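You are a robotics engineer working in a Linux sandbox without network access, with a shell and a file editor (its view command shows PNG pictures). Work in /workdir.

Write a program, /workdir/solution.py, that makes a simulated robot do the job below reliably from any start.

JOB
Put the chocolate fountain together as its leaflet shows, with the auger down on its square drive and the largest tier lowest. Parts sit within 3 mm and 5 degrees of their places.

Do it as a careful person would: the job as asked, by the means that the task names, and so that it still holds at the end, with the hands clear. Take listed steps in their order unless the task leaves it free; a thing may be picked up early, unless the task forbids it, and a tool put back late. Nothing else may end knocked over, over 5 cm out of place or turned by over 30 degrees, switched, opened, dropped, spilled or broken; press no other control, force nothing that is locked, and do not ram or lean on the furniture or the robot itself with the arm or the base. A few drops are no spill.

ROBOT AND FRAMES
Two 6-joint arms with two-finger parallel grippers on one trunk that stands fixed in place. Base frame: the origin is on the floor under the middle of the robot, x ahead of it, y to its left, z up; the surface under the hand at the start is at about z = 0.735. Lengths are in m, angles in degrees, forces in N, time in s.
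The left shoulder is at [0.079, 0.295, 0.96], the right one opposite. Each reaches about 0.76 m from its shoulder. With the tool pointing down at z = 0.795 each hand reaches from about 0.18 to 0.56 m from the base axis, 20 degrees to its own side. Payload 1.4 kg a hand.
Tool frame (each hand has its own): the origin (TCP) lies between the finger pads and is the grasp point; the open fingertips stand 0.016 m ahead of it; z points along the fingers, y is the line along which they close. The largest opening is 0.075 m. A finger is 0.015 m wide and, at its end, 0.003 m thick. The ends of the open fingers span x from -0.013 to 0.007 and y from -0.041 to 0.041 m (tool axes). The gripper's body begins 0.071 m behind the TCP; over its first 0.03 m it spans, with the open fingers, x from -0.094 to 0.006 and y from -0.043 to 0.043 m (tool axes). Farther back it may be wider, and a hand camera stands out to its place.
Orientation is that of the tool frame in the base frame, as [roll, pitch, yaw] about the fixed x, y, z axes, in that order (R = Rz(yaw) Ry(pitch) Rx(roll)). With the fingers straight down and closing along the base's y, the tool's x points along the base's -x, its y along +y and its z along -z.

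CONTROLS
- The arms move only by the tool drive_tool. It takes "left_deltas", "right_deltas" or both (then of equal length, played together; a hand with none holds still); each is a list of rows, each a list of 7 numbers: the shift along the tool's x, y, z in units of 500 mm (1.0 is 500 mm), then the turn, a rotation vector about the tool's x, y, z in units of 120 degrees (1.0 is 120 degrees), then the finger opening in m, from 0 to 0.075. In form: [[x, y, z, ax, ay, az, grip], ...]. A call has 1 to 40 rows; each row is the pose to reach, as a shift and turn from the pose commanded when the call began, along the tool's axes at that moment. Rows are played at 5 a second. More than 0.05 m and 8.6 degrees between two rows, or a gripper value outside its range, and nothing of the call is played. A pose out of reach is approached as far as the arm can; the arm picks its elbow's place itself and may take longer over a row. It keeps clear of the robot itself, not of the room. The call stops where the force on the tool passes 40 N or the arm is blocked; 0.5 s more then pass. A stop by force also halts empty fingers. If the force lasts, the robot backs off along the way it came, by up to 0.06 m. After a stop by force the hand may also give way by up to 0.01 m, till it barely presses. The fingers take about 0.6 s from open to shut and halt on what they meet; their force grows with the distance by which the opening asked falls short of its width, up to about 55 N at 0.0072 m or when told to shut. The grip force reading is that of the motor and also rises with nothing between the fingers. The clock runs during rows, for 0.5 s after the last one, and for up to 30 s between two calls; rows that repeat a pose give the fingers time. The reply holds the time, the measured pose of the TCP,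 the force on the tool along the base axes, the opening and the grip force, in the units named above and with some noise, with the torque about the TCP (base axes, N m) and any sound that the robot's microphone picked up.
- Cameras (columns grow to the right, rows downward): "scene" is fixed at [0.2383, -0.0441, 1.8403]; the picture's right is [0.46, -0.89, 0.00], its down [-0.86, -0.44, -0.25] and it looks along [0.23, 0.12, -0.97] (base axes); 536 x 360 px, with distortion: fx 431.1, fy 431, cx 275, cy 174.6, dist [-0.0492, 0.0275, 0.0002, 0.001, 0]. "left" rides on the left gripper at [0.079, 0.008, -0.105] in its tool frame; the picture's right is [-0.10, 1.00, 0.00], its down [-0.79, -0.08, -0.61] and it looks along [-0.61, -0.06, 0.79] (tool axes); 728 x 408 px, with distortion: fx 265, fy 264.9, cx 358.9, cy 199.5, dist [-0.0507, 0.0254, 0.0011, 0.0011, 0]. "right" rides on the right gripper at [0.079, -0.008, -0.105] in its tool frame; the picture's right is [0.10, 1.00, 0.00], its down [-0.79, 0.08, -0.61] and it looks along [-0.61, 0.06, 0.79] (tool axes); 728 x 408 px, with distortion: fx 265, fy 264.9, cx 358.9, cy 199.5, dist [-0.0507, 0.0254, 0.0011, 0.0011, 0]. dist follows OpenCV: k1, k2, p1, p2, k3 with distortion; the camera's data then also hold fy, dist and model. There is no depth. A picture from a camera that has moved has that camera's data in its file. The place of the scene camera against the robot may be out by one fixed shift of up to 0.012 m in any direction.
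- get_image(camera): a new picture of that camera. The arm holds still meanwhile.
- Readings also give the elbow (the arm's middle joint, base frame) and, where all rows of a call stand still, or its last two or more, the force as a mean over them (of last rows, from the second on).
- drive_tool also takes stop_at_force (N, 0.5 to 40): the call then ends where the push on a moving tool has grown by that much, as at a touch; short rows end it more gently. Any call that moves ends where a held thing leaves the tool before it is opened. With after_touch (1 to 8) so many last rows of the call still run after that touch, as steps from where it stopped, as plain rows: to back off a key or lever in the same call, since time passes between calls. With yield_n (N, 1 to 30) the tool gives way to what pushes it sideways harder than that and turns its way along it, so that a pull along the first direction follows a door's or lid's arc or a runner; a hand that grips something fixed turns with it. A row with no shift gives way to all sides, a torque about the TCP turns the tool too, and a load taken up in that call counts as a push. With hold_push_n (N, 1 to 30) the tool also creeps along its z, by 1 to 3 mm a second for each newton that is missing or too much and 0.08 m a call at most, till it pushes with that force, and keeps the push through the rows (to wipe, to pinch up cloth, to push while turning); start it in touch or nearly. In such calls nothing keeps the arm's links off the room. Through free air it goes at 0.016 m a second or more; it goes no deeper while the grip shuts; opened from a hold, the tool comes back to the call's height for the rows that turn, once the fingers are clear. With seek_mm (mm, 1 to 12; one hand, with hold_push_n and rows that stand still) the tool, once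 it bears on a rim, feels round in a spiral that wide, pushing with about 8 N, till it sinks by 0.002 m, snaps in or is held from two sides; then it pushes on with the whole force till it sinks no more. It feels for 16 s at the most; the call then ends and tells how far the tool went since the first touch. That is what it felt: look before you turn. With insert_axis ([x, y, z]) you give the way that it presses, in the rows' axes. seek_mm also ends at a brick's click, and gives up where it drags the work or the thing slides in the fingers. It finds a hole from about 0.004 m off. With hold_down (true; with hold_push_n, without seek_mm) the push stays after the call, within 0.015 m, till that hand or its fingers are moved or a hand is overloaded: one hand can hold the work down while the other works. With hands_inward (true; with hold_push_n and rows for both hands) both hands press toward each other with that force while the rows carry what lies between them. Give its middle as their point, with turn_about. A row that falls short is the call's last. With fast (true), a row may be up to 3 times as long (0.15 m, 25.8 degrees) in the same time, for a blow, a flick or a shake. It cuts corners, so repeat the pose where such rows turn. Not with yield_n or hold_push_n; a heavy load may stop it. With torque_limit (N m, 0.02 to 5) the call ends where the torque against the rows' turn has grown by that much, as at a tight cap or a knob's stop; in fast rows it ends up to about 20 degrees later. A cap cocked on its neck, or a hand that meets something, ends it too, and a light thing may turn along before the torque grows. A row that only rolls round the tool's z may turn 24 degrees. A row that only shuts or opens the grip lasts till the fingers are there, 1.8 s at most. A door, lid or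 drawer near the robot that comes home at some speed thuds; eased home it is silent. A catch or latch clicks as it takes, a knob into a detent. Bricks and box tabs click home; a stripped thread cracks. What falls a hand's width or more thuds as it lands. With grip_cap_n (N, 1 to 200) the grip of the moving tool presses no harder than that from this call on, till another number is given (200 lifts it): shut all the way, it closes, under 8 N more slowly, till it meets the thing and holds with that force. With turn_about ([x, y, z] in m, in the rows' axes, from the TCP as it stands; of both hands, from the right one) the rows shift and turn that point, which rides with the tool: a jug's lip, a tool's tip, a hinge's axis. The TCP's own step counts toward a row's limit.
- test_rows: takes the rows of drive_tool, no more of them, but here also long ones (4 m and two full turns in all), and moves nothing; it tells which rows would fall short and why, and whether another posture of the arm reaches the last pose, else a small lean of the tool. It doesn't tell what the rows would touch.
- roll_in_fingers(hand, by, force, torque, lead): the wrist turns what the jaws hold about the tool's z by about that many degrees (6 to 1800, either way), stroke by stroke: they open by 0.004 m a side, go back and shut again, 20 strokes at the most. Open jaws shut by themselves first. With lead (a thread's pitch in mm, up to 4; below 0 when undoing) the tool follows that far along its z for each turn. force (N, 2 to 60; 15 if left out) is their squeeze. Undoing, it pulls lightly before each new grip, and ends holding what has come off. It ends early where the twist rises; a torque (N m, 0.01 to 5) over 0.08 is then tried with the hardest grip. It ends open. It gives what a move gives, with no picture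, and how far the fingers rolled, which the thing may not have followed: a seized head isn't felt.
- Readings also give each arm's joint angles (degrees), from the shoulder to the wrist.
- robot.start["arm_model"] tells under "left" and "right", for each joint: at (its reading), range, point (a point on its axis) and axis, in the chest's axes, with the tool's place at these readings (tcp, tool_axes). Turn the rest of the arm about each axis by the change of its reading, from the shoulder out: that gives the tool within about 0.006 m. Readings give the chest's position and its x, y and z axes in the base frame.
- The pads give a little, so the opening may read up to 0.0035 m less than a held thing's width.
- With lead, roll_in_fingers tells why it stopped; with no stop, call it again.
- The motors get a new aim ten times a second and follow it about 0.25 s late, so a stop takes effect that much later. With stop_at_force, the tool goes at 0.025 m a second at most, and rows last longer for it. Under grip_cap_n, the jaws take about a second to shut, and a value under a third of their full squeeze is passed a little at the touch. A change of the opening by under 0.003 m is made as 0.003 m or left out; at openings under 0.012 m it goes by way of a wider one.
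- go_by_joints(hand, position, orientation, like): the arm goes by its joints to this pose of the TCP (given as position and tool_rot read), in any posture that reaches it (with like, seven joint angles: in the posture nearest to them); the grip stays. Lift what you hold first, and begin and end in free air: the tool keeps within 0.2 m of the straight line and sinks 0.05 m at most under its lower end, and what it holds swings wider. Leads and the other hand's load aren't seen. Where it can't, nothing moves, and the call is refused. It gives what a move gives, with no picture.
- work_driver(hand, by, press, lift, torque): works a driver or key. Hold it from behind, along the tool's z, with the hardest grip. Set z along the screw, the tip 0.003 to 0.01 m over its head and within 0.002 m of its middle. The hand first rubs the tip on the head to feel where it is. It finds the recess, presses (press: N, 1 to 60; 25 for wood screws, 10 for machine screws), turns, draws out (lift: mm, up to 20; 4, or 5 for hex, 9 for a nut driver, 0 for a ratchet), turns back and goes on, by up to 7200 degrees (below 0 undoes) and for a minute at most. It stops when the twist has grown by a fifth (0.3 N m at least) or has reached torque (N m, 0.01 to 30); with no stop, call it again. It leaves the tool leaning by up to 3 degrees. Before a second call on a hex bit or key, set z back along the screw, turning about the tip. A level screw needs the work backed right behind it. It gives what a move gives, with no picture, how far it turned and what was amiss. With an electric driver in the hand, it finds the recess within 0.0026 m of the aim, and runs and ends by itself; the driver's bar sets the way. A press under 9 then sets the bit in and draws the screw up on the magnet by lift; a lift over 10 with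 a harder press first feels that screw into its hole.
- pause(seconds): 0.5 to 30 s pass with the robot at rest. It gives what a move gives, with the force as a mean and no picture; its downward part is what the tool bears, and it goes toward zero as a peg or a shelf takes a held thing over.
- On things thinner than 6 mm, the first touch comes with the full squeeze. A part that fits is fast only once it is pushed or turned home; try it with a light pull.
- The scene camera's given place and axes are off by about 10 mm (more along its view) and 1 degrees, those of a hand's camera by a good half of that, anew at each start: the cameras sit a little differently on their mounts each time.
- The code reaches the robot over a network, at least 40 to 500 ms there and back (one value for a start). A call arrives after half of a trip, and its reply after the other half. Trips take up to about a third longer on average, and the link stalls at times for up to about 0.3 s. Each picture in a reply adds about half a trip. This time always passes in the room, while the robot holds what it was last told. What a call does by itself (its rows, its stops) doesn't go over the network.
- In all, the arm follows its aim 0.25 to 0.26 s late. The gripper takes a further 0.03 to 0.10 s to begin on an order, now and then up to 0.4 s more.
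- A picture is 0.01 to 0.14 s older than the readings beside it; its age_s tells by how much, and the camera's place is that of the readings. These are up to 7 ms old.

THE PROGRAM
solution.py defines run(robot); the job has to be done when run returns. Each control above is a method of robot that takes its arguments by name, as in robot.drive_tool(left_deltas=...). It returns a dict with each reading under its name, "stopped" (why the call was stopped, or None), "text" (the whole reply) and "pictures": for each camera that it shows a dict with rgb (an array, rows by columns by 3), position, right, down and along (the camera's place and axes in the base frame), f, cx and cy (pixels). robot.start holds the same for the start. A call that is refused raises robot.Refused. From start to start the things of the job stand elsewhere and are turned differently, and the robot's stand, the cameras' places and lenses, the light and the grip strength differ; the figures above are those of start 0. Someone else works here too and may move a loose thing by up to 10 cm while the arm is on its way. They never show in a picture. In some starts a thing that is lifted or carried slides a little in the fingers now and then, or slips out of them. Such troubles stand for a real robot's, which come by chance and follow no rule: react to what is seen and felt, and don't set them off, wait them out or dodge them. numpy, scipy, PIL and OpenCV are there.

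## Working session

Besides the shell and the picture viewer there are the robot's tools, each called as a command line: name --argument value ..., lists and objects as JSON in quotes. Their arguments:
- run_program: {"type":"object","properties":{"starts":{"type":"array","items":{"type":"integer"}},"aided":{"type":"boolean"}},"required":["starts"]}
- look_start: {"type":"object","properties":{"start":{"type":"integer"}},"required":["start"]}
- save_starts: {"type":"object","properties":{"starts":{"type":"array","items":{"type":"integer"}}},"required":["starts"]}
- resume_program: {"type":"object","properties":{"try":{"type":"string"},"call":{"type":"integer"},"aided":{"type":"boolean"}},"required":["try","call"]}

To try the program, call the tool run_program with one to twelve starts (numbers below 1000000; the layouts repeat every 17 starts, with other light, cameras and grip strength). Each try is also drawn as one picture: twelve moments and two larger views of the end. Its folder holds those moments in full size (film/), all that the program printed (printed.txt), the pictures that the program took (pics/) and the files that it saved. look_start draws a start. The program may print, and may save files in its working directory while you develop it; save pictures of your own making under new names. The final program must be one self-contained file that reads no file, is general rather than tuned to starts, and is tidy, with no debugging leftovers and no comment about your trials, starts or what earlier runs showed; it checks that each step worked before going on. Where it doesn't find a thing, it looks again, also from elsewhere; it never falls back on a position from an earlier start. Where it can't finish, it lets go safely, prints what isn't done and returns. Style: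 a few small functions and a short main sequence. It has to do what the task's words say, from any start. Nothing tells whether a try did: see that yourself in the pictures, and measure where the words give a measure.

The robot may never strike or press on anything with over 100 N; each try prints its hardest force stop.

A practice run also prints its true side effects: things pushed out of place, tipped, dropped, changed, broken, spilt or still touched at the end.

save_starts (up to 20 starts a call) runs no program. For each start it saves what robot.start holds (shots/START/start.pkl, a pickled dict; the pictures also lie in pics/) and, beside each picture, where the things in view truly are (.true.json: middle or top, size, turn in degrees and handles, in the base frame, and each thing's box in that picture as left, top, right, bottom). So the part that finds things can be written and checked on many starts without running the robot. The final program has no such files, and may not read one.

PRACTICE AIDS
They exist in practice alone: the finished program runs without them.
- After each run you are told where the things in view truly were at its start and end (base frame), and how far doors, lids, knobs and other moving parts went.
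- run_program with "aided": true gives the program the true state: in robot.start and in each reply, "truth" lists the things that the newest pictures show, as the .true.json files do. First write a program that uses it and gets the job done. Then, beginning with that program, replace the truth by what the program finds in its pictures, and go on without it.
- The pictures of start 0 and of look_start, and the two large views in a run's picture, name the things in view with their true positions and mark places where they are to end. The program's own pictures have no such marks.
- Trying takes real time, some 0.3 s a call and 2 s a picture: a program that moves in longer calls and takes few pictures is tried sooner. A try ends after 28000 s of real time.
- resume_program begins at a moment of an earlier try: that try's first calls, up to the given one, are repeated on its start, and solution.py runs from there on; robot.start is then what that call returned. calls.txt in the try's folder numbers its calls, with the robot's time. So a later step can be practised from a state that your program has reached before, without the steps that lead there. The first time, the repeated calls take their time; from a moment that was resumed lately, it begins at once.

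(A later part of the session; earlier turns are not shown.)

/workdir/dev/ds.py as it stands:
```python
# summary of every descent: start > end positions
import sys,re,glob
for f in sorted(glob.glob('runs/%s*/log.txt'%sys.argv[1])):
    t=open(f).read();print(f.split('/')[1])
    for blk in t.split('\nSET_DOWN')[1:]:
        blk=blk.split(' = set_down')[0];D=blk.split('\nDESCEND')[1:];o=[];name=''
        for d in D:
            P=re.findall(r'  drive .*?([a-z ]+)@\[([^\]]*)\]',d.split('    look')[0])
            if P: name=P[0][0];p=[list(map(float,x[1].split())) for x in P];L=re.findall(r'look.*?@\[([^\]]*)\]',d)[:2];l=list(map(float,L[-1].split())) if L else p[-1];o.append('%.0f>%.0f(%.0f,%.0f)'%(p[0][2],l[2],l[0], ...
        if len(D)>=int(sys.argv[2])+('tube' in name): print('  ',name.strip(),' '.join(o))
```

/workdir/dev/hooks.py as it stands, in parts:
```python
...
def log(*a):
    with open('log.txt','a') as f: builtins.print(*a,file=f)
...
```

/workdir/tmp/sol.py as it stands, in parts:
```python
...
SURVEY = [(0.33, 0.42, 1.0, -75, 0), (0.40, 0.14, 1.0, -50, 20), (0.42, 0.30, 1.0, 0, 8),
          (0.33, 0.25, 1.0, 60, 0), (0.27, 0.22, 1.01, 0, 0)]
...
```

```bash
cd /workdir && cat > dev/sm.sh <<'E'
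for d in runs/$1*; do echo -n "== ${d##*start} $(grep -o 'rt[0-9]*' $d/log.txt | tail -1) "; grep -E '^[A-Z]' $d/log.txt | grep -v '^PLAN' | sed 's/ c[0-9]* rt.*//; s/DESCEND.*/d/; s/SET_DOWN.*/v/; s/CARRY /:/; s/PICK /| /; s/:left/l/; s/:right/r/; s/PRINT [a-z ]*: /!/; s/it is no longer.*/gone/; s/it slipped.*/slip/; s/it or the.*/unseen/; s/SURVEY/S/; s/MEASURE_DRIVE/M/; s/WITHDRAW/W/; s/PRINT The.*/OK/; s/ tube//; s/ tier//' | tr '\n' ' ' | sed 's/d d/dd/g; s/d d/dd/g; s/ v /:/g'; echo; done
E
bash dev/sm.sh 014; python3 dev/ds.py 014 3 | grep -B1 '^  ' | grep -v '^--'
```

```text
== 36 rt1945 S S | basin l:dd M | auger l:d | lower l:dd | lower l:ddd | large r:dd | middle l:ddd | medium r:dd | upper l:ddd | small r:dd | crown r:d W OK 
== 50 rt2192 S | basin l:dd M | auger r:d | lower r:ddd | large r:ddd | middle r:ddd | medium r:ddd | upper !slip S !unseen S !unseen S !unseen S !unseen S !unseen S !unseen S !unseen S !unseen S !unseen W PRINT Not done: upper, small, crown 
== 51 rt2132 S | basin l:dd M | auger l:d | lower l:dddd | large r !slip S | large r:ddd | middle l:ddd | medium l:dd | upper l:ddd | small r:ddd | crown l:dd | crown:d W OK 
== 52 rt1545 S | basin l:dd M | auger l:d | lower l:ddd | large r:dd | middle l:ddd | medium r:dd | upper l:ddd | small !gone S | small r:dd | crown r:d W OK 
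== 55 rt1817 S | basin l:dd M | auger l:d | lower r:ddd | large r:ddd | middle l:ddd | medium r:dd | upper l:ddd | upper l:ddd | small r:dd | crown r:d W OK 
== 59 rt2324 S | basin l:dd S M | auger l:d | lower l:dddd | large !gone S | large !gone S | large !gone S | large !gone S | large !gone S | large !gone S | large r:dd | middle l:ddd | medium l:dd | upper l:ddd | small r:ddd | crown r:ddd W OK 
== 60 rt2159 S S !unseen S !unseen | basin l !slip S | basin l:dd M | auger r:d | lower r:ddd | large r:dd | middle r:ddd | medium r:ddd | upper r:ddd | small r:dd | crown r:d W OK 
== 62 rt1872 S | basin l:dd M | auger l:d | lower l:ddd | large r:ddd | middle !gone S | middle l:ddd | medium r:dd | upper l:ddd | small r !slip S | small r:dd | crown r:dd W OK 
== 63 rt1657 S | basin l:dd M | auger l:d | lower r:dddd | large r:dd | middle l:dddd | medium l:dd | upper l:ddd | small r:dd | crown r:d W OK 
== 64 rt2233 S | basin l:dd M | auger l:dd | lower r:ddd | large r:dd | middle r:ddd | medium r:dd | upper l:ddd | small r:ddd | small !gone S !unseen S !unseen S !unseen S !unseen S !unseen S !unseen S !unseen S !unseen S !unseen W PRINT Not done: small, crown 
== 66 rt2163 S | basin l:dd M | auger l:d | lower r:dddd | large r:dd | middle l:ddd | medium r:dd | upper r:ddd | small r:dd | crown r !slip S | crown r:dd W OK 
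== 67 rt2308 S | basin l:dd S M | auger r:d | lower r:ddd | large r:ddd | middle r:ddd | medium r:dd | upper l:ddd | upper r:ddd | small r:dd | crown !slip S | crown r:dd W OK 
014_start50
   large tier 158>31(-1,-0) 29>22(2,1) 22>0(2,1)
   medium tier 107>32(-0,-0) 32>21(5,4) 22>20(2,2)
014_start51
   lower tube 179>134(0,2) 133>19(1,-0) 16>8(1,-1) 8>10(2,-1)
   large tier 144>29(0,1) 24>24(4,2) 23>5(-1,-1)
   small tier 49>32(-1,-0) 30>21(2,2) 22>0(2,2)
014_start55
   large tier 154>31(-1,1) 29>20(0,-0) 23>21(0,0)
014_start59
   lower tube 172>135(-1,0) 134>92(2,-4) 95>26(2,-2) 26>9(1,-0)
   small tier 53>30(-0,0) 26>21(0,1) 20>22(1,1)
   crown 30>19(1,-0) 18>11(2,2) 16>1(-1,-0)
014_start60
   medium tier 99>30(-1,-0) 26>21(1,0) 20>0(1,1)
014_start62
   large tier 155>32(-1,1) 29>21(1,2) 22>1(0,1)
014_start63
   lower tube 181>135(-1,3) 133>17(-0,0) 17>8(1,0) 10>0(0,0)
   middle tube 126>86(-0,2) 85>16(-0,0) 16>8(1,-0) 9>0(1,-0)
014_start64
   small tier 54>32(-1,-0) 32>21(2,2) 23>21(2,2)
014_start66
   lower tube 175>133(-1,2) 133>17(0,0) 16>9(1,1) 10>11(3,2)
014_start67
   large tier 151>30(-0,-0) 29>21(1,1) 22>6(-1,-1)
```

```bash
cd /workdir && for s in 50 51 60 62 66 67; do echo "== $s"; grep -B9 'slipped' runs/014_start$s/log.txt | grep -E 'drive|TRUTH|CARRY|SET_|DESC' | sed 's/  */ /g; s/ L \[[^]]*\]//' | cut -c1-150 | tail -6; done
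```

```text
== 50
 drive l t658/1343 [205 336 767] e [1.2 0.1 1.1] F [0 0 0] g55.1/0 
 drive l t660/1346 [203 335 766] e F [0 0 0] g31.9/52 
 TRUTH tower tube (0.159, 1.103, 0.021) 90 0
 TRUTH tower tube (0.492, -0.133, 0.849) 0 0
 drive l t664/1353 [202 335 824] e F [0 0 1] g55.9/0 NOTE heard: thud
 drive l t664/1353 [202 335 824] e [-1.2 -0.8 -2.6] F [0 0 1] g55.9/0 NOTE heard: thud
== 51
 drive r t362/758 [ 564 -283 836] e [-2.2 0.7 -5.6] F [ 0 1 -1] g40.1/55 T[ 561 -282 817]/1 
CARRY right c166 rt760
 TRUTH large tier (0.563, -0.266, 0.763) 0 0
 drive r t365/765 [ 590 -229 899] e F [0 0 0] g65.2/0 
 drive r t365/765 [ 590 -229 899] e [ 55.8 -304.4 -130. ] F [0 0 0] g65.2/0 
== 60
 drive l t224/553 [407 279 825] e [-4.6 -0.3 -5. ] F [-1 0 -2] g39.0/56 T[420 276 817]/1 
CARRY left c76 rt555
 TRUTH basin (0.424, 0.251, 0.763) 0 0
 drive l t228/559 [407 250 956] e F [0 0 0] g63.5/0 
 drive l t228/559 [407 250 956] e [ 33.5 328.7 91.2] F [0 0 0] g63.5/0 
== 62
 drive r t742/1532 [271 -40 841] e [-1.8 -1.6 -2.5] F [-1 0 0] g41.3/53 T[263 -35 820]/0 
CARRY right c363 rt1534
 TRUTH small tier (0.278, -0.043, 0.763) 0 0
 drive r t747/1540 [295 -55 949] e F [-1 -1 -1] g64.7/0 
 drive r t747/1540 [295 -55 949] e [-141. -76.5 -82.3] F [-1 -1 -1] g64.7/0 
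== 66
 drive r t896/1832 [ 484 -177 826] e [-3. -0.1 -5.7] F [-1 -1 0] g54.4/59 T[ 487 -177 813]/1 
CARRY right c380 rt1833
 TRUTH crown (0.486, -0.177, 0.759) 0 0
 drive r t901/1839 [ 494 -146 988] e F [0 0 0] g75.0/0 
 drive r t901/1839 [ 494 -146 988] e [ 12. -117.5 -33.2] F [0 0 0] g75.0/0 
== 67
 drive r t1059/1967 [ 518 -267 775] e [ 0.6 -0.6 2. ] F [-1 0 0] g75.0/0 
 drive r t1062/1969 [ 517 -267 774] e [ 0.2 -0.3 1.1] F [-3 1 1] g75.0/0 
 drive r t1064/1974 [ 517 -266 774] e F [0 0 1] g55.2/51 
 TRUTH crown (0.517, -0.265, 0.759) 0 0
 drive r t1069/1985 [ 519 -267 823] e F [-1 0 0] g74.9/0 
 drive r t1069/1985 [ 519 -267 823] e [ 1.7 -0.9 -10.4] F [-1 0 0] g74.9/0 
```

```bash
cd /workdir && ls && wc -l src/* && cat src/1_geom.py src/2_belief.py
```

```text
build.sh
dev
pics
runs
shots
solution.py
src
start0
tmp
  175 src/1_geom.py
  212 src/2_belief.py
  182 src/3_vision.py
  184 src/4_world.py
  169 src/5_motion.py
  392 src/6_job.py
 1314 total
"""Puts the chocolate fountain together with two arms, guided by the hand cameras.

A Kalman filter holds the errors of both arms and cameras and the poses of all parts. Every
picture updates it by fitting the known outlines to the edges that the picture shows.
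"""
from itertools import product

import cv2
import numpy as np
from numpy.linalg import inv, norm
from scipy.linalg import block_diag
from scipy.spatial import ConvexHull
from scipy.spatial.transform import Rotation

MM, DEG = 1e-3, np.pi / 180
UP = np.array([0, 0, 1.0])
TABLE, BOARD = 0.735, 0.747
MAT = np.array([0.1566, 0.3717])
OPEN = 0.075
RANDOM = np.random.default_rng(0)


# ---------------------------------------------------------------- geometry

def pose(shift=(0, 0, 0), turn=(0, 0, 0)):
    T = np.eye(4)
    T[:3, :3], T[:3, 3] = cv2.Rodrigues(np.array(turn, float))[0], shift
    return T


def nudged(T, d):
    return T @ pose(d[:3], d[3:])


def offset(A, B):
    """Shift and rotation vector that lead from pose A to pose B, in the axes of A."""
    T = inv(A) @ B
    return np.concatenate([T[:3, 3], Rotation.from_matrix(T[:3, :3]).as_rotvec()])


def apply(T, points):
    return points @ T[:3, :3].T + T[:3, 3]


def unit(v):
    return v / (norm(v, axis=-1, keepdims=True) + 1e-12)


def spread(xy, z, tilt, yaw):
    """Standard deviations of a pose, from mm and degrees."""
    return np.array([xy * MM, xy * MM, z * MM, tilt * DEG, tilt * DEG, yaw * DEG])


def ring(radius, angle, height):
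    return np.column_stack(np.broadcast_arrays(radius * np.cos(angle), radius * np.sin(angle), height))


def along(line, step):
    """Evenly spaced points on a polyline, each with its direction (rows of six)."""
    run = np.r_[0, np.cumsum(norm(np.diff(line, axis=0), axis=1))]
    at = np.arange(step / 2, run[-1], step)
    i = np.searchsorted(run, at) - 1
    way = unit(line[i + 1] - line[i])
    return np.c_[line[i] + way * (at - run[i])[:, None], way]


class Convex:
    """The convex hull of some corners (mm)."""

    def __init__(self, corners):
        self.corners = np.array(list(corners)) * MM
        hull = ConvexHull(self.corners)
        self.planes = np.unique(hull.equations.round(5), axis=0)
        self.cloud = np.vstack([self.corners] + [along(self.corners[s], 0.04)[:, :3] for s in hull.simplices])

    def heights(self, points):
        return points @ self.planes[:, :3].T + self.planes[:, 3]

    def distance(self, T, points):
        """About the least distance to some points, which T takes into the hull's frame."""
        planes = self.planes @ T
        return (planes[:, :3] @ points.T + planes[:, 3:]).max(0).min()

    def hides(self, eye, points):
        start, end = self.heights(eye) - 1.5 * MM, self.heights(points) - 1.5 * MM
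        t = start / (start - end + 1e-12)
        return np.where(start > end, t, 0).max(1, initial=0) < np.where(start < end, t, 1).min(1, initial=1)


def box(*spans):
    return Convex(product(*spans))


class Lines:
    """A shape that is known by some polylines (mm)."""

    def __init__(self, *lines):
        self.lines = [np.array(line) * MM for line in lines]

    def outline(self, eye, step):
        return np.vstack([np.zeros((0, 6))] + [along(line, step) for line in self.lines])


class Turned(Lines):
    """A solid of revolution; its corners are (radius, height, is sharp) in mm, outside first."""

    def __init__(self, corners, *lines):
        super().__init__(*lines)
        corners = np.array(corners, float)
        self.at, self.sharp = corners[:, :2] * MM, corners[:, 2] > 0
        self.run = np.roll(self.at, -1, 0) - self.at
        self.radius, self.height = self.at.max(0)
        rings = np.vstack([self.at, along(self.at, 0.012)[:, :2]])
        self.cloud = np.vstack([ring(r, np.arange(0, 2 * np.pi, 0.008 / (r + 0.001)), z) for r, z in rings]
                               + [super().outline(None, 0.006)[:, :3]])
        self.hull = Convex(np.vstack([ring(max(self.radius, 0.012), np.arange(12) * np.pi / 6, z)
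                                      for z in (0, self.height)]) / MM)

    def hides(self, eye, points):
        """Whether the solid cuts the line of sight to each point."""
        ray, (r, z), (dr, dz) = eye - points, self.at.T, self.run.T + 1e-6
        r0, r1 = r + dr / dz * (points[:, 2:] - z), dr / dz * ray[:, 2:]
        a = (ray[:, :2] ** 2).sum(1)[:, None] - r1 * r1 + 1e-15
        b = (ray[:, :2] * points[:, :2]).sum(1)[:, None] - r0 * r1
        disc = b * b - a * ((points[:, :2] ** 2).sum(1)[:, None] - r0 * r0)
        t = (np.multiply.outer([-1, 1], np.sqrt(abs(disc))) - b) / a
        u = (points[:, 2:] + t * ray[:, 2:] - z) / dz
        return ((disc > 0) & (t * norm(ray, axis=1)[:, None] > 1.5 * MM) & (t < 1) & (u >= 0) & (u <= 1)).any((0, 2))

    def outline(self, eye, step):
        """The rims and silhouettes that are seen from eye."""
        far, bearing = np.hypot(*eye[:2]), np.arctan2(eye[1], eye[0])
        normal = unit(self.run[:, ::-1] * [1, -1])
        level = normal[:, 0] * self.at[:, 0] - normal[:, 1] * (eye[2] - self.at[:, 1])
        found = [super().outline(eye, step)]
        for i, ((r, z), (dr, dz)) in enumerate(zip(self.at, self.run)):
            t = np.linspace(0, 2 * np.pi, int(2 * np.pi * r / step), endpoint=False)
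            before, after = (normal[j, 0] * far * np.cos(t - bearing) > level[j] for j in (i - 1, i))
            t = t[before | after if self.sharp[i] else before != after]
            found.append(np.c_[ring(r, t, z), ring(1, t + np.pi / 2, 0)])
            if abs(level[i]) < abs(normal[i, 0] * far):
                for t in bearing + np.array([-1, 1]) * np.arccos(level[i] / (normal[i, 0] * far)):
                    found.append(along(ring(np.array([r, r + dr]), t, [z, z + dz]), step))
        found = np.vstack(found)
        return found[~self.hides(eye, found[:, :3])]


def tier(r):
    d = r - 22
    return Turned([(r - 2, 0, 0), (r, 0.5, 1), (r - 0.09 * d, 7.8, 0), (r - 0.3 * d, 13.1, 0), (r - 0.6 * d, 16.7, 0),
                   (21, 18.2, 1), (21, 32, 1), (16.7, 32, 1), (16.7, 18.2, 1), (r - 0.4 * d, 11, 0)])


SQUARE = np.array([(1, 1, 1), (-1, 1, 1), (-1, -1, 1), (1, -1, 1), (1, 1, 1)])
BASE = Turned([(0, 0, 0), (67, 1.5, 0), (71.6, 7.7, 0), (65.7, 47, 0), (63, 50, 0), (12.4, 50, 1), (12.4, 58.2, 0),
               (10.4, 62, 0), (0, 62, 0)])
BASIN = Turned([(12.8, 0, 1), (61, 0, 0), (81.4, 24.9, 0), (86, 26.7, 0), (86, 28, 1), (80.9, 27.7, 1), (57, 3, 0),
                (20, 3, 0), (20, 22, 1), (16, 22, 0), (16, 28.5, 0), (13.7, 31.9, 0), (12.8, 32, 1)])
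FLIGHT = np.arange(30, 150, 0.7)
AUGER = Turned([(0, 0, 0), (9, 0, 1), (9, 22, 1), (4.7, 22, 0), (4.7, 171, 0), (3.7, 172, 0), (0, 172, 0)],
               ring(12, (FLIGHT - 34.6) / 22 * 2 * np.pi, FLIGHT))
TUBE = Turned([(16.8, 0, 1), (20.2, 0, 1), (20.2, 36, 1), (16.2, 36, 0), (16.2, 57.1, 0), (14.6, 59.7, 0),
               (13, 60, 1), (13, 10, 1), (16.8, 10, 0)])
CROWN = Turned([(16.8, 0, 1), (20, 0, 1), (20, 14, 0), (27.9, 24, 1), (25, 24, 0), (16, 13, 0), (13.1, 12.9, 1),
                (13.1, 10, 0), (16.8, 10, 0)])
LARGE, MEDIUM, SMALL = tier(62), tier(50), tier(38.1)
MAT_EDGE = Lines(SQUARE * np.r_[MAT / MM, 0])
SHELF = box((-200, 165), (-436, 436), (792, 861))
SHELF_EDGES = Lines([(100, -434, 858), (163, -434, 858), (163, 434, 858), (100, 434, 858)],
                    [(163, -434, 794), (163, 434, 794)])
FINGER_EDGE = np.array([(-33.3, 0.8, -17.9), (-7.1, 0, 13.9), (4.8, 0.1, 14.9), (5.5, 2.6, 14.6), (5.2, 7.5, -11.8),
                        (5.4, 18.7, -39.3)])
OPEN_FINGERS = Lines(*((FINGER_EDGE + (0, 37.5, 0)) * (1, side, 1) for side in (1, -1)))


# ---------------------------------------------------------------- what is known

class Belief:
    """Kalman filter over the small errors of all frames."""

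    def __init__(self):
        self.x, self.P = np.zeros(0), np.zeros((0, 0))

    def add(self, sd):
        self.x, self.P = np.r_[self.x, 0 * sd], block_diag(self.P, np.diag(sd ** 2))
        return np.arange(len(self.x) - len(sd), len(self.x))

    def blur(self, states, sd, keep=1.0):
        keep = np.broadcast_to(keep, len(states))
        self.x[states] *= keep
        self.P[states] *= keep[:, None]
        self.P[:, states] *= keep
        self.P[states, states] += sd ** 2

    def between(self, a, b):
        """The pose of frame b in frame a, and its derivative by the states."""
        T, H = inv(a.at()) @ b.at(), np.zeros((6, len(self.x)))
        for i in a.depends() ^ b.depends():
            self.x[i] += 1e-6
            D = inv(a.at() @ T) @ b.at()
            self.x[i] -= 1e-6
            H[:, i] = D[[0, 1, 2, 2, 0, 1], [3, 3, 3, 1, 2, 0]] / 1e-6
        return T, H

    def learn(self, a, b, seen, info, pull):
        """Takes in that b was seen from a at a pose, with the fit's curvature and slope there."""
        before = self.x.copy()
        for _ in range(4):
            T, H = self.between(a, b)
            gain = self.P @ H.T @ inv(np.eye(6) + info @ H @ self.P @ H.T)
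            step = before + gain @ (info @ (offset(T, seen) + H @ (self.x - before)) + pull) - self.x
            self.x += step
            if abs(step).max() < 0.01:
                break
        self.P -= gain @ info @ H @ self.P
        self.P = (self.P + self.P.T) / 2


class Frame:
    """A pose in a parent frame (None for the room), with six states for its error."""

    def __init__(self, belief, parent, local, sd):
        self.belief, self.parent, self.local, self.states = belief, parent, local, belief.add(sd)

    def at(self):
        T = nudged(self.local, self.belief.x[self.states])
        return self.parent.at() @ T if self.parent else T

    def depends(self):
        return set(self.states) | (self.parent.depends() if self.parent else set())

    def put(self, parent, T, sd):
        self.parent, self.local = parent, inv(parent.at()) @ T if parent else T
        self.belief.blur(self.states, sd, 0.0)

    def doubt(self, xy, z, tilt=0.0, yaw=0.0, pivot=0.0):
        """The covariance of all states for a shift (mm) of this frame and a turn (degrees) about a height."""
        root = np.diag(spread(xy, z, tilt, yaw))
        root[[0, 1], [4, 3]] = np.array([-1, 1]) * pivot * tilt * DEG
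        root = np.eye(len(self.belief.x))[:, self.states] @ root
        return root @ root.T


class Part(Frame):
    """A thing of the job; level is the height of its foot in the finished fountain."""

    def __init__(self, belief, name, shape, colour, level, weight):
        super().__init__(belief, None, pose(), np.zeros(6))
        self.name, self.shape, self.colour, self.level, self.weight = name, shape, colour, level * MM, weight
        self.known = self.placed = False
        self.pivot, self.misses = 0.0, 0

    def wobble(self, xy, z, turn):
        """The doubt from a shift, and a turn about the height at which it is held or about its foot."""
        return self.doubt(xy, z, turn, turn * (self.shape is AUGER), self.pivot)

    def loosen(self, xy, z, turn):
        self.belief.P += self.wobble(xy, z, turn)

    def take(self, arm, height):
        arm.held, self.pivot = self, height
        self.put(arm, self.at(), spread(0.5, 0.5, 0.5, 0))
        self.loosen(1.2, 1.2, 2)

    def leave(self, T):
        self.parent.held, self.pivot, fall = None, 0.0, abs(self.at() - T)[2, 3] / MM
        self.put(None, T, spread(1, 1 + 0.6 * fall, 1.5, 3 * (self.shape is AUGER)))

    def jumps(self, eye):
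        """The sudden moves to reckon with where it doesn't match the picture of an arm's camera."""
        if isinstance(self.parent, Arm):
            return self.wobble(1.5, 2, 3), self.wobble(4, 6, 10)
        if self.shape is AUGER:
            return self.wobble(1, 1, 3),
        return (self.parent or self).doubt(5, 0.2) + eye.root.doubt(1.5, 1.5),


LINKS = np.array([(0, 0, 0), (20, 0, 0), (0, 0, 264), (-60, 0, 245), (0, 0, 74), (0, 0, 166.1), (44.2, 0, 0)]) * MM
LIMITS = np.array([(-148, 173), (-88, 118), (26, 175), (-88, 88), (2, 178), (-118, 118)]) * DEG
PLAY = np.array([0.15, 0.08, 0.08, 0.15, 0.15, 0.15])
STIFFNESS = np.array([80, 80, 80, 10, 10, 10])
MOUNTS = {"left": pose((0.0785, 0.0078, -0.1048), (-0.4965, -0.5473, 1.6018)),
          "right": pose((0.0793, -0.0081, -0.1045), (-0.5336, -0.4836, 1.4155))}
FINGER = [np.array([(-7, 0, 14), (-7, 2.6, 14), (5.5, 0, 15), (5.5, 2.6, 15),
                    (-30, 0, -14), (-30, 8, -14), (5.5, 0, -14), (5.5, 8, -14)]),
          np.array([(-30, 0, -14), (-30, 8, -14), (5.5, 0, -14), (5.5, 8, -14), (5.5, 19, -39), (5.5, 24, -62),
                    (-88, 0, -66), (-88, 24, -66), *product((-90, 5.5), (0, 24), (-74,))])]
FINGERS = [(side, Convex(piece * (1, side, 1))) for piece in FINGER for side in (1, -1)]
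LIMBS = [(6, box((-94, 6), (-46, 46), (-100, -71))), (6, box((-92, 6), (-46, 46), (-71, -59))),
         (4, box((-33, 33), (-33, 33), (-33, 66))),
         (3, box((-95, 32), (-42, 42), (-32, 104))), (2, box((-90, 10), (-38, 38), (-35, 245))),
         (1, box((-45, 45), (-50, 50), (0, 300)))]
CAMERA = box((-14, 14), (-14, 14), (-27, -2))


class Arm:
    """An arm's true pose: its joint readings plus learnt offsets, sag and play."""

    def __init__(self, belief, side):
        self.belief, self.side, self.sign = belief, side, 1 if side == "left" else -1
        self.axes = np.array([(0, 0, -self.sign), *[(0, 1, 0)] * 3, (-self.sign, 0, 0), (0, 0, -self.sign), (0, 0, 0)])
        self.root = Frame(belief, None, pose((0.06, 0.3 * self.sign, 0.96)), spread(10, 10, 1.2, 1))
        self.offsets = belief.add(np.array([1, 1, 1, 4, 4, 4]) * DEG)
        self.sag = belief.add(np.array([0, 1.2, 1.5, 3, 5, 3, 0, 1.2, 1.2, 0.25, 0.2, 0.2]) * DEG)
        self.play = belief.add(np.zeros(6))
        self.camera = Frame(belief, self, MOUNTS[side], spread(7, 7, 0.4, 0.4))
        self.q, self.gap, self.held = np.zeros(6), OPEN, None
        self.aim, self.lead, self.grip = None, np.zeros(3), OPEN

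    def read(self, reply):
        q = np.delete(reply[self.side + "_joint angles"], 2) * DEG
        moved = np.maximum(abs(q - self.q) / DEG - 0.11, 0)
        keep = np.exp(-moved / [0.4, 20, 20, 20, 20, 20] - moved.max() / 60 - 0.03)
        self.belief.blur(self.play, np.sqrt(1 - keep ** 2) * PLAY * DEG, keep)
        self.q, self.gap, self.lever = q, reply[self.side + "_finger_gap"], self.levers(q)
        if self.aim is None:
            self.aim = q

    def chain(self, q, root):
        """The frames of the six joints and the tool."""
        frames = [root]
        for link, axis, angle in zip(LINKS, self.axes, [*q[:4], q[4] - np.pi / 2, q[5], 0]):
            frames.append(frames[-1] @ pose(link, axis * angle))
        return frames[1:]

    def levers(self, q, point=(-0.035, 0, -0.09)):
        """The lever of the hand's weight about each joint; then the links' own, and the side of the wrist's play."""
        frames = self.chain(q, pose())
        weight = apply(frames[6], np.array(point))
        hand = np.array([F[:3, :3] @ axis @ np.cross(UP, weight - F[:3, 3]) for F, axis in zip(frames, self.axes[:6])])
        return np.array([hand, [0, *-np.diff(hand[1:4]), *np.tanh(hand[3:] / (0.03, 0.01, 0.005))]])

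    def error(self, levers):
        x = self.belief.x
        return x[self.offsets] + x[self.play] + (x[self.sag].reshape(2, 6) * levers).sum(0)

    def droop(self, q):
        """By how much the true angles come to rest beyond commanded ones."""
        levers = self.levers(q)
        return self.error(levers) + (self.held.weight if self.held else 0) * levers[0] / STIFFNESS

    def pressing(self, q, depth):
        """The pose, lower by a depth, toward which the soft arm presses straight down if it is held up at q."""
        lever = self.levers(q, (0, 0, 0))[0]
        return self.tool(q + depth * lever / STIFFNESS / (lever ** 2 / STIFFNESS).sum())

    def joints(self):
        return self.q + self.error(self.lever)

    def tool(self, q):
        return self.chain(q, self.root.at())[6]

    def at(self):
        return self.tool(self.joints())

    def depends(self):
        return {*self.offsets, *self.sag, *self.play, *self.root.states}

    def solve(self, T):
        """True joint angles that put the tool at T, or None."""
        T = inv(self.root.at()) @ T
        wrist, x, z = apply(T, -LINKS[5] - LINKS[6]), T[:3, 0], T[:3, 2]
        out = unit(wrist * (1, 1, 0))
        pitch = np.arctan2(z @ out, z[2]) % (2 * np.pi)
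        r, h = wrist @ out - 0.02 - 0.074 * np.sin(pitch), wrist[2] - 0.074 * np.cos(pitch)
        upper, fore = norm(LINKS[2:4], axis=1)
        bend = np.arccos(np.clip((r * r + h * h - upper ** 2 - fore ** 2) / (2 * upper * fore), -1, 1))
        shoulder = np.arctan2(r, h) - np.arctan2(fore * np.sin(bend), upper + fore * np.cos(bend))
        elbow = bend + np.arctan2(60, 245)
        flat = np.cos(pitch) * out - np.sin(pitch) * UP
        q = np.array([-self.sign * np.arctan2(out[1], out[0]), shoulder, elbow, pitch - shoulder - elbow,
                      np.pi / 2 + self.sign * np.arcsin(np.clip(z[1] * out[0] - z[0] * out[1], -1, 1)),
                      -self.sign * np.arctan2(-flat @ T[:3, 1], flat @ x)])
        return q if self.room(q) > 2 * DEG else None

    def room(self, q):
        """How far the nearest joint is from its limit."""
        q = q - self.belief.x[self.offsets]
        return min((q - LIMITS[:, 0]).min(), (LIMITS[:, 1] - q).min())

    def bodies(self, q, gap):
        """(pose, shape) of the fingertips, the rest of the fingers, the camera and the limbs."""
        frames = self.chain(q, self.root.at())
        return ([(frames[6] @ pose((0, side * gap / 2, 0)), shape) for side, shape in FINGERS]
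                + [(frames[6] @ self.camera.local, CAMERA)] + [(frames[i], shape) for i, shape in LIMBS])
```

```bash
cd /workdir && cat src/3_vision.py src/4_world.py
```

```text
# ---------------------------------------------------------------- seeing

# Colours as ranges of warmth, log(r / b), of tint, log(r b / g g), and of brightness.
COLOURS = {"blue": [(-0.7, 0.04), (-0.25, 0.12), (15, 165)], "wood": [(0.38, 1.1), (-0.5, 0), (100, 999)],
           "red": [(0.55, 9), (0.45, 9), (30, 999)], "brown": [(0.45, 2.2), (-0.3, 0.5), (8, 110)],
           "gold": [(0.6, 9), (-9, -0.25), (25, 999)], "steel": [(-0.15, 0.38), (-0.25, 0.15), (60, 999)]}


class View:
    """A picture of a hand camera, prepared for finding edges and colours."""

    def __init__(self, arm, picture, reply):
        self.arm, self.reply, self.T = arm, reply, arm.camera.at()
        self.focal = np.array([picture["f"], picture.get("fy", picture["f"])])
        self.centre = np.array([picture["cx"], picture["cy"]])
        self.dist = np.array(picture.get("dist", np.zeros(5)))
        self.rgb = balanced(cv2.GaussianBlur(np.float32(picture["rgb"]), (0, 0), 0.7))
        self.image = 16 * np.sqrt(self.rgb + 8)
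        gx, gy = (cv2.Sobel(self.image, cv2.CV_32F, *order) / 8 for order in ((1, 0), (0, 1)))
        xx, yy, xy = (gx * gx).sum(2), (gy * gy).sum(2), (gx * gy).sum(2)
        edges = np.dstack([xx - yy, 2 * xy]) / (xx + yy + 100)[..., None]
        self.edges = [cv2.GaussianBlur(edges, (0, 0), blur) for blur in (2.5, 0.8)]
        r, g, b = np.log(self.rgb + 4).transpose(2, 0, 1)
        self.tints = np.dstack([r - b, r + b - 2 * g, self.rgb.mean(2)])
        self.by_mat = np.float32(cv2.blur(self.coloured("blue"), (25, 25)) > 0.04)

    def project(self, points):
        """Pixels of points that are given in the camera's frame."""
        x, y = (points[..., i] / np.maximum(points[..., 2], 1e-4) for i in (0, 1))
        r, (k1, k2, p1, p2, k3) = np.minimum(x * x + y * y, 3.5), self.dist
        gain = 1 + r * (k1 + r * (k2 + r * k3)) + 2 * (p1 * y + p2 * x)
        return np.stack([x * gain + p2 * r, y * gain + p1 * r], -1) * self.focal + self.centre

    def rays(self):
        """The directions of every fourth pixel."""
        pixels = np.mgrid[:self.rgb.shape[0]:4, :self.rgb.shape[1]:4][::-1].reshape(2, -1).T
        flat = cv2.undistortPoints(((pixels - self.centre) / self.focal)[:, None].copy(), np.eye(3), self.dist)[:, 0]
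        return unit(np.c_[flat, np.ones(len(flat))])

    def shows(self, points):
        pixels = self.project(points)
        return (points[:, 2] > 0.03) & (pixels > 3).all(1) & (pixels < np.array(self.rgb.shape[1::-1]) - 4).all(1)

    def normals(self, T, outline):
        pixels = self.project(apply(T, outline[:, :3]))
        way = unit(self.project(apply(T, outline[:, :3] + 1e-4 * outline[:, 3:])) - pixels)
        return pixels, way[:, ::-1] * (-1, 1)

    def coloured(self, colour):
        low, high = np.array(COLOURS[colour], float).T
        return cv2.inRange(self.tints, low, high) / np.float32(255)

    def nearest_edges(self, pixels, normals, reach, of_mat):
        """For each pixel, how far along its normal the best edge lies, and how clear that is (0 to 1)."""
        steps = np.arange(-reach - 1.5, reach + 1.6, 0.5)
        line = pixels[:, None] + steps[:, None] * normals[:, None]
        strip = sum(sample(self.image, line + aside * normals[:, None, ::-1] * (1, -1)) for aside in (-1.2, 0, 1.2))
        change = (strip[:, 2:] - strip[:, :-2]) / 3
        slope = (change @ (1, 0, -1) - 3) * sample(self.by_mat, line[:, 1:-1]) if of_mat else norm(change, axis=2)
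        left, mid, right, steps = slope[:, :-2], slope[:, 1:-1], slope[:, 2:], steps[2:-2]
        score = (mid >= left) * (mid > right) * np.clip(mid - 2, 0, 40) * np.exp(-0.5 * (steps / (0.6 * reach)) ** 2)
        best = np.arange(len(score)), score.argmax(1)
        a, b, c = left[best], mid[best], right[best]
        fine = np.clip(0.25 * (a - c) / np.minimum(a - 2 * b + c, -1e-6), -0.5, 0.5)
        return steps[best[1]] + fine, (score[best] > 0) * np.clip((b - 3) / 8, 0, 1)


def sample(image, pixels):
    return cv2.remap(image, np.float32(pixels), None, cv2.INTER_LINEAR)


def balanced(rgb):
    """The picture with its colours scaled so that the wooden table looks alike in any light."""
    r, g, b = rgb[::4, ::4].reshape(-1, 3).T + 1
    wood = (r > 1.1 * g) & (r < 1.45 * g) & (g > 1.2 * b) & (g < 1.9 * b) & (r > 0.7 * np.percentile(r, 97))
    return rgb * np.float32((232, 190, 133) / np.median([r[wood], g[wood], b[wood]], 1)) if wood.sum() > 300 else rgb


def search(sights, cov):
    """Random search for the nudge that lays a thing's outlines, given as (view, pose, outline), on the edges."""
    values, vectors = np.linalg.eigh(cov)
    root = vectors * np.sqrt(abs(values))
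    ways = [view.normals(T, outline)[1] for view, T, outline in sights]
    ways = [np.c_[n[:, 0] ** 2 - n[:, 1] ** 2, 2 * n[:, 0] * n[:, 1]] for n in ways]
    draws = RANDOM.normal(size=(700, 6)) * np.linspace(0, 2, 700)[:, None] ** 0.5
    for stage in range(7):
        nudges = draws @ root.T
        turns = Rotation.from_rotvec(-nudges[:, 3:]).as_matrix()
        score = sum((sample(view.edges[stage > 3], view.project(apply(T, outline[:, :3] @ turns + nudges[:, None, :3])))
                     * way).sum((1, 2)) for (view, T, outline), way in zip(sights, ways))
        score = score / (sum(map(len, ways)) + 5) - 0.003 * (draws ** 2).sum(1)
        best = draws[np.argsort(-score)[:12]]
        draws = np.vstack([best, np.repeat(best, 20, 0) + RANDOM.normal(size=(240, 6)) * 0.5 * 0.68 ** stage])
    return root @ best[0], score.max()


def seen_outline(view, shape, T, blockers, spacing):
    """The outline of a shape at pose T in the camera's frame, without what the blockers hide."""
    outline = shape.outline(inv(T)[:3, 3], spacing * max(norm(T[:3, 3]), 0.1) / view.focal[0])
    outline = outline[view.shows(apply(T, outline[:, :3]))]
    return outline[unhidden(view.T[:3, 3], apply(view.T @ T, outline[:, :3]), blockers)]


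def unhidden(eye, points, blockers):
    free = np.ones(len(points), bool)
    for T, shape in blockers:
        back = inv(T)
        free[free] = ~shape.hides(apply(back, eye), apply(back, points[free]))
    return free


def fit(view, shape, expected, cov, blockers, least=25):
    """Fits a shape's pose to the edges. Gives the matched share of its outline and what Belief.learn takes."""
    outline, nudge = seen_outline(view, shape, expected, blockers, 4), np.zeros(6)
    if len(outline) < least:
        return np.nan, None
    reaches = (60, 40, 24, 12, 6, 3, 2) if shape is MAT_EDGE else (4, 3, 2, 2)
    J = pixel_slopes(view, expected, outline)
    doubt = np.sqrt(((J @ cov) * J).sum(1).max())
    if shape is not MAT_EDGE and doubt > 2:
        nudge = search([(view, expected, outline[::1 + len(outline) // 100])], cov)[0]
    for reach in [r for r in reaches if r < 5 + 4 * doubt]:
        T = nudged(expected, nudge)
        if reach > 3:
            outline = seen_outline(view, shape, T, blockers, 3)
            if len(outline) < least:
                return np.nan, None
        miss, clear = view.nearest_edges(*view.normals(T, outline), reach, shape is MAT_EDGE)
        J, step = pixel_slopes(view, T, outline), np.zeros(6)
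        for _ in range(5):
            weight = clear / (1 + ((miss - J @ step) / (0.35 * reach)) ** 2) ** 2 * 100 / (len(outline) + 60)
            info, pull = J.T @ (J * weight[:, None]), J.T @ (weight * miss)
            step = np.linalg.solve(np.eye(6) + cov @ info, cov @ pull - nudge)
        nudge = nudge + step
    of_part = shape is not MAT_EDGE
    range_error = np.r_[inv(T)[:3, 3], 0, 0, 0] * 0.004 * of_part
    bias = np.diag(spread(0.25, 0.25, *[0.25 if of_part else 0.05] * 2) ** 2) + np.outer(range_error, range_error)
    trust = inv(np.eye(6) + info @ bias)
    return np.mean(clear * (abs(miss - J @ step) < 1)), (T, trust @ info, trust @ pull)


def pixel_slopes(view, T, outline):
    """How each outline pixel moves along its normal when the pose is nudged."""
    points, (pixels, normals) = outline[:, :3], view.normals(T, outline)
    G = np.column_stack([((view.project(apply(T, points + d)) - pixels) * normals).sum(1) for d in 1e-5 * np.eye(3)])
    return np.c_[G, np.cross(points, G)] / 1e-5


GRID = np.stack(np.meshgrid(np.arange(0.1, 0.85, 0.005), np.arange(-0.75, 0.75, 0.005), indexing="ij"), -1)


def plan_view(views, images, height):
    """The mean of some images, one for each view, on a level plane over the table."""
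    points = np.c_[GRID.reshape(-1, 2), np.full(GRID[..., 0].size, height)]
    total, count = 0, 0.3
    for view, image in zip(views, images):
        local = apply(inv(view.T), points)
        pixels = view.project(local).reshape(GRID.shape)
        weight = sample(view.free, pixels / 4) * (view.shows(local) * 0.16 / (local ** 2).sum(1)).reshape(GRID.shape[:2])
        total, count = total + weight * sample(image, pixels), count + weight
    return total / count


def contrast(view, part, T):
    """How much more of a part's colour lies just inside its silhouette than just outside."""
    hull = cv2.convexHull(np.float32(view.project(apply(T, part.shape.cloud))))[:, 0]
    rings = hull.mean(0) + np.multiply.outer([0.6, 0.75, 0.9, 1.12, 1.2, 1.28], hull - hull.mean(0))
    free = sample(view.free, rings / 4).reshape(2, -1)
    seen = sample(view.coloured(part.colour) * view.stands_out, rings).reshape(2, -1)
    inside, outside = (seen * free).sum(1) / (free.sum(1) + 3)
    return inside - outside


def spots(views, part, ground):
    """The places on the table that show a part's colour best."""
    seen = plan_view(views, [v.coloured(part.colour) * v.stands_out for v in views], BOARD + 0.4 * part.shape.height)
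    size = min(part.shape.radius, 0.05) / 0.005
    blobs = (cv2.GaussianBlur(seen, (0, 0), 0.6 * size) - cv2.GaussianBlur(seen, (0, 0), 1.5 * size)) * ground
    peaks = (blobs == cv2.dilate(blobs, np.ones((7, 7)))) & (blobs > 0.03)
    return GRID[peaks][np.argsort(-blobs[peaks])[:10]]


# ---------------------------------------------------------------- the robot and its table

# The parts in the leaflet's order, each with the height of its foot in the fountain (mm) and its weight.
STACK = [("base", BASE, "red", 0, 0), ("basin", BASIN, "steel", 50, 1.6), ("auger", AUGER, "steel", 62, 0.3),
         ("lower tube", TUBE, "brown", 72, 0.3), ("large tier", LARGE, "steel", 90, 0.7),
         ("middle tube", TUBE, "brown", 122, 0.3), ("medium tier", MEDIUM, "steel", 140, 0.5),
         ("upper tube", TUBE, "brown", 172, 0.3), ("small tier", SMALL, "steel", 190, 0.4),
         ("crown", CROWN, "gold", 222, 0.3)]
HOLDER = pose((0.09, 0.125, 0)), box((-21, 21), (-21, 21), (0, 24))


class World:
    """The robot, what is believed about it and the parts, and the looks that correct this."""

    def __init__(self, robot):
        self.robot, self.belief = robot, Belief()
        self.arms = [Arm(self.belief, side) for side in ("left", "right")]
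        self.mat = Part(self.belief, "mat", MAT_EDGE, "blue", 0, 0)
        self.parts = [Part(self.belief, *row) for row in STACK]
        self.base, self.basin, self.auger = self.parts[:3]
        self.mat.put(None, pose(UP * BOARD + (0.3, 0, 0)), np.zeros(6))
        self.goal, self.trunk = Frame(self.belief, None, pose(), np.zeros(6)), pose()
        self.base.placed, self.drive_turn, self.due, self.stale = True, None, None, True
        self.read(robot.start)

    def read(self, reply):
        self.reply = reply
        for arm in self.arms:
            arm.read(reply)

    def other(self, arm):
        return self.arms[arm is self.arms[0]]

    def known(self):
        return [part for part in self.parts if part.known]

    def hands(self, view):
        """The robot's bodies that may stand in a picture."""
        return [(self.trunk, SHELF)] + [body for arm in self.arms for body in arm.bodies(arm.joints(), arm.gap)
                                        if arm is not view.arm or body[1] is not CAMERA]

    def things(self, but=None, ahead=False):
        """(pose, shape) of all things but one part: as they stand, or ahead, as they will when its turn has come."""
        built = self.parts[:self.parts.index(but)] if ahead else []
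        return [(self.mat.at() @ HOLDER[0], HOLDER[1])] + [
            (self.base.at() @ pose(UP * p.level) if p in built else p.at(), p.shape) for p in self.known() if p is not but]

    def snap(self, arm):
        view = View(arm, self.robot.get_image(camera=arm.side)["pictures"][arm.side], self.reply)
        view.hands = self.hands(view)
        view.free = unhidden(view.T[:3, 3], apply(view.T, 0.4 * view.rays()), view.hands).astype("f").reshape(len(view.rgb[::4]), -1)
        return view

    def measure(self, view, frame, shape, need=0.4, jumps=()):
        """Fits a shape in a picture and learns from it if enough of its outline matches. Gives that share."""
        camera = view.arm.camera
        expected, H = self.belief.between(camera, frame)
        blockers, doubts = [] if shape is OPEN_FINGERS else view.hands + self.things(frame), self.belief.P
        share, result = fit(view, shape, expected, H @ doubts @ H.T, blockers)
        for jump in jumps:
            if share < 0.5:
                other = fit(view, shape, expected, H @ (doubts + jump) @ H.T, blockers, 60)
                if other[0] > max(share + 0.2, 0.52):
                    (share, result), self.belief.P = other, doubts + jump
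        if share > need:
            self.belief.learn(camera, frame, *result)
            view.T, view.hands = camera.at(), self.hands(view)
        return share

    def study(self, view):
        """Learns from all that a picture shows, and notes for each part how well it matched (nan if unseen)."""
        self.read(view.reply)
        view.T, view.hands = view.arm.camera.at(), self.hands(view)
        view.match = dict.fromkeys(self.parts, np.nan)
        view.match[self.mat] = self.measure(view, self.mat, MAT_EDGE, 0.35)
        for part in self.known():
            if norm(part.at()[:3, 3] - view.T[:3, 3]) < 0.55:
                view.match[part] = self.measure(view, part, part.shape, jumps=part.jumps(view.arm))
        return view

    def look(self, arm):
        """Takes and studies a picture. A loose part that two pictures in a row don't bear out has been moved."""
        view = self.study(self.snap(arm))
        for part in self.known():
            if view.match[part] >= 0 and not (part.parent or part is self.base and self.basin.placed):
                part.misses = (part.misses + 1) * (view.match[part] < 0.25)
                part.known = part.misses < 2
                self.stale |= not part.known
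        return view

    def calibrate(self, views):
        """Finds the mat, the errors of the arms and cameras from its outline, and the shelf of the robot's trunk."""
        size = tuple(int(2 * half / 0.005) for half in MAT[::-1])
        blue = cv2.blur(plan_view(views, [v.coloured("blue") for v in views], BOARD), size, borderType=cv2.BORDER_CONSTANT)
        middle = GRID.reshape(-1, 2)[cv2.GaussianBlur(blue, (0, 0), 6).argmax()]
        self.mat.put(None, pose((*middle, BOARD)), spread(30, 0, 0, 2))
        self.mat.known = True
        for _ in range(2):
            self.review(views)
        sights = [(view, inv(view.T), seen_outline(view, SHELF_EDGES, inv(view.T), view.hands[1:], 2)) for view in views]
        nudge, _ = search([sight for sight in sights if len(sight[2])], np.diag(spread(10, 1, 0, 1) ** 2))
        self.trunk = nudged(pose(), nudge)

    def review(self, views, final=False):
        """Studies the pictures of a survey, and forgets the parts that they don't bear out.

        Only the final review of the same pictures lessens the doubts.
        """
        doubts = self.belief.P.copy()
        for view in views:
            self.measure(view, view.arm, OPEN_FINGERS)
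            self.study(view)
        for part in self.known():
            shares = [view.match[part] for view in views if view.match[part] >= 0]
            part.known = bool(part.parent) or part is self.base and self.basin.placed or max(shares, default=1) > 0.45
        if not final:
            self.belief.P = doubts

    def on_board(self, point, margin=0.0):
        return (abs(apply(inv(self.mat.at()), point))[:2] < MAT + 0.008 - margin).all()

    def guesses(self, views, part, ground):
        """Poses in which a part may be, judged by colour alone."""
        if part.shape is AUGER:
            yield self.mat.at() @ HOLDER[0]
            return
        for x, y in spots(views, part, ground):
            ground = BOARD if self.on_board(np.array([x, y, BOARD])) else TABLE
            yield pose((x, y, ground))
            if part.shape is TUBE:
                for heading in np.arange(0, 360, 30) * DEG:
                    yield lying((x, y, ground), heading)

    def judge(self, views, part, guess):
        """The best pose near a guess, and how well the pictures' edges agree with it."""
        sights = [(view, inv(view.T) @ guess) for view in sorted(views, key=lambda v: norm(v.T[:3, 3] - guess[:3, 3]))]
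        sights = [(view, T, seen_outline(view, part.shape, T, view.hands + self.things(), 4))
                  for view, T in sights if view.shows(T[None, :3, 3])]
        sights = [(view, T, line[::1 + len(line) // 70]) for view, T, line in sights if len(line) > 25][:4]
        if not sights:
            return 0, guess
        flat = guess[2, 2] > 0.9 and self.on_board(guess[:3, 3], 0.02 + part.shape.radius / 3)
        sd = spread(1, 0, 0.5, 0) if part.shape is AUGER else spread(10, 1, 1, 0) if flat else spread(8, 6, 7, 0)
        nudge, score = search(sights, np.diag(sd ** 2))
        colour = np.mean([contrast(view, part, nudged(T, nudge)) for view, T, _ in sights])
        return score * (1.5 if part.shape is AUGER else np.sqrt(max(colour, 0))), nudged(guess, nudge)

    def find(self, views):
        """Looks for the parts that aren't known in the given pictures."""
        for view in views:
            T = inv(self.mat.at()) @ view.T
            rays = view.rays() @ T[:3, :3].T
            off_mat = (abs(T[:2, 3] + rays[:, :2] * T[2, 3] / np.maximum(-rays[:, 2:], 1e-3)) > MAT - 0.004).any(1)
            off_mat = cv2.resize(np.float32(off_mat).reshape(view.free.shape), view.rgb.shape[1::-1])
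            view.stands_out = 1 - view.coloured("blue") - view.coloured("wood") * off_mat
        ground = cv2.GaussianBlur(plan_view(views, [1 - view.stands_out for view in views], TABLE), (0, 0), 4)
        ground = np.minimum(2 * cv2.morphologyEx(ground, cv2.MORPH_CLOSE, np.ones((51, 51))), 1) ** 2
        missing = {part.shape: part for part in self.parts if not part.known}
        found = [(*self.judge(views, part, guess), shape)
                 for shape, part in missing.items() for guess in self.guesses(views, part, ground)]
        for score, T, shape in sorted(found, key=lambda f: -f[0]):
            part = next((p for p in self.parts if p.shape is shape and not p.known), None)
            taken = any(norm(middle(T, shape) - middle(p.at(), p.shape)) < max(shape.radius, p.shape.radius, 0.03)
                        for p in self.known())
            if part and score > 0.19 and not taken:
                self.rest(part, T)

    def rest(self, part, T):
        """Notes that a part rests near a pose: flat on the board, or else leaning or lying."""
        part.known, part.misses = True, 0
        if T[2, 2] > np.cos(8 * DEG) and self.on_board(T[:3, 3], 0.01 + part.shape.radius / 3):
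            part.put(None, pose((*T[:2, 3], BOARD), UP * np.arctan2(T[1, 0], T[0, 0])), spread(3, 0.15, 0.05, 1))
        else:
            part.put(None, T, spread(3, 3, 4, 1))


def lying(spot, heading):
    return pose(spot, UP * heading) @ pose((-0.03, 0, 0.0202), (0, np.pi / 2, 0))


def middle(T, shape):
    return apply(T, UP * shape.height / 2)
```

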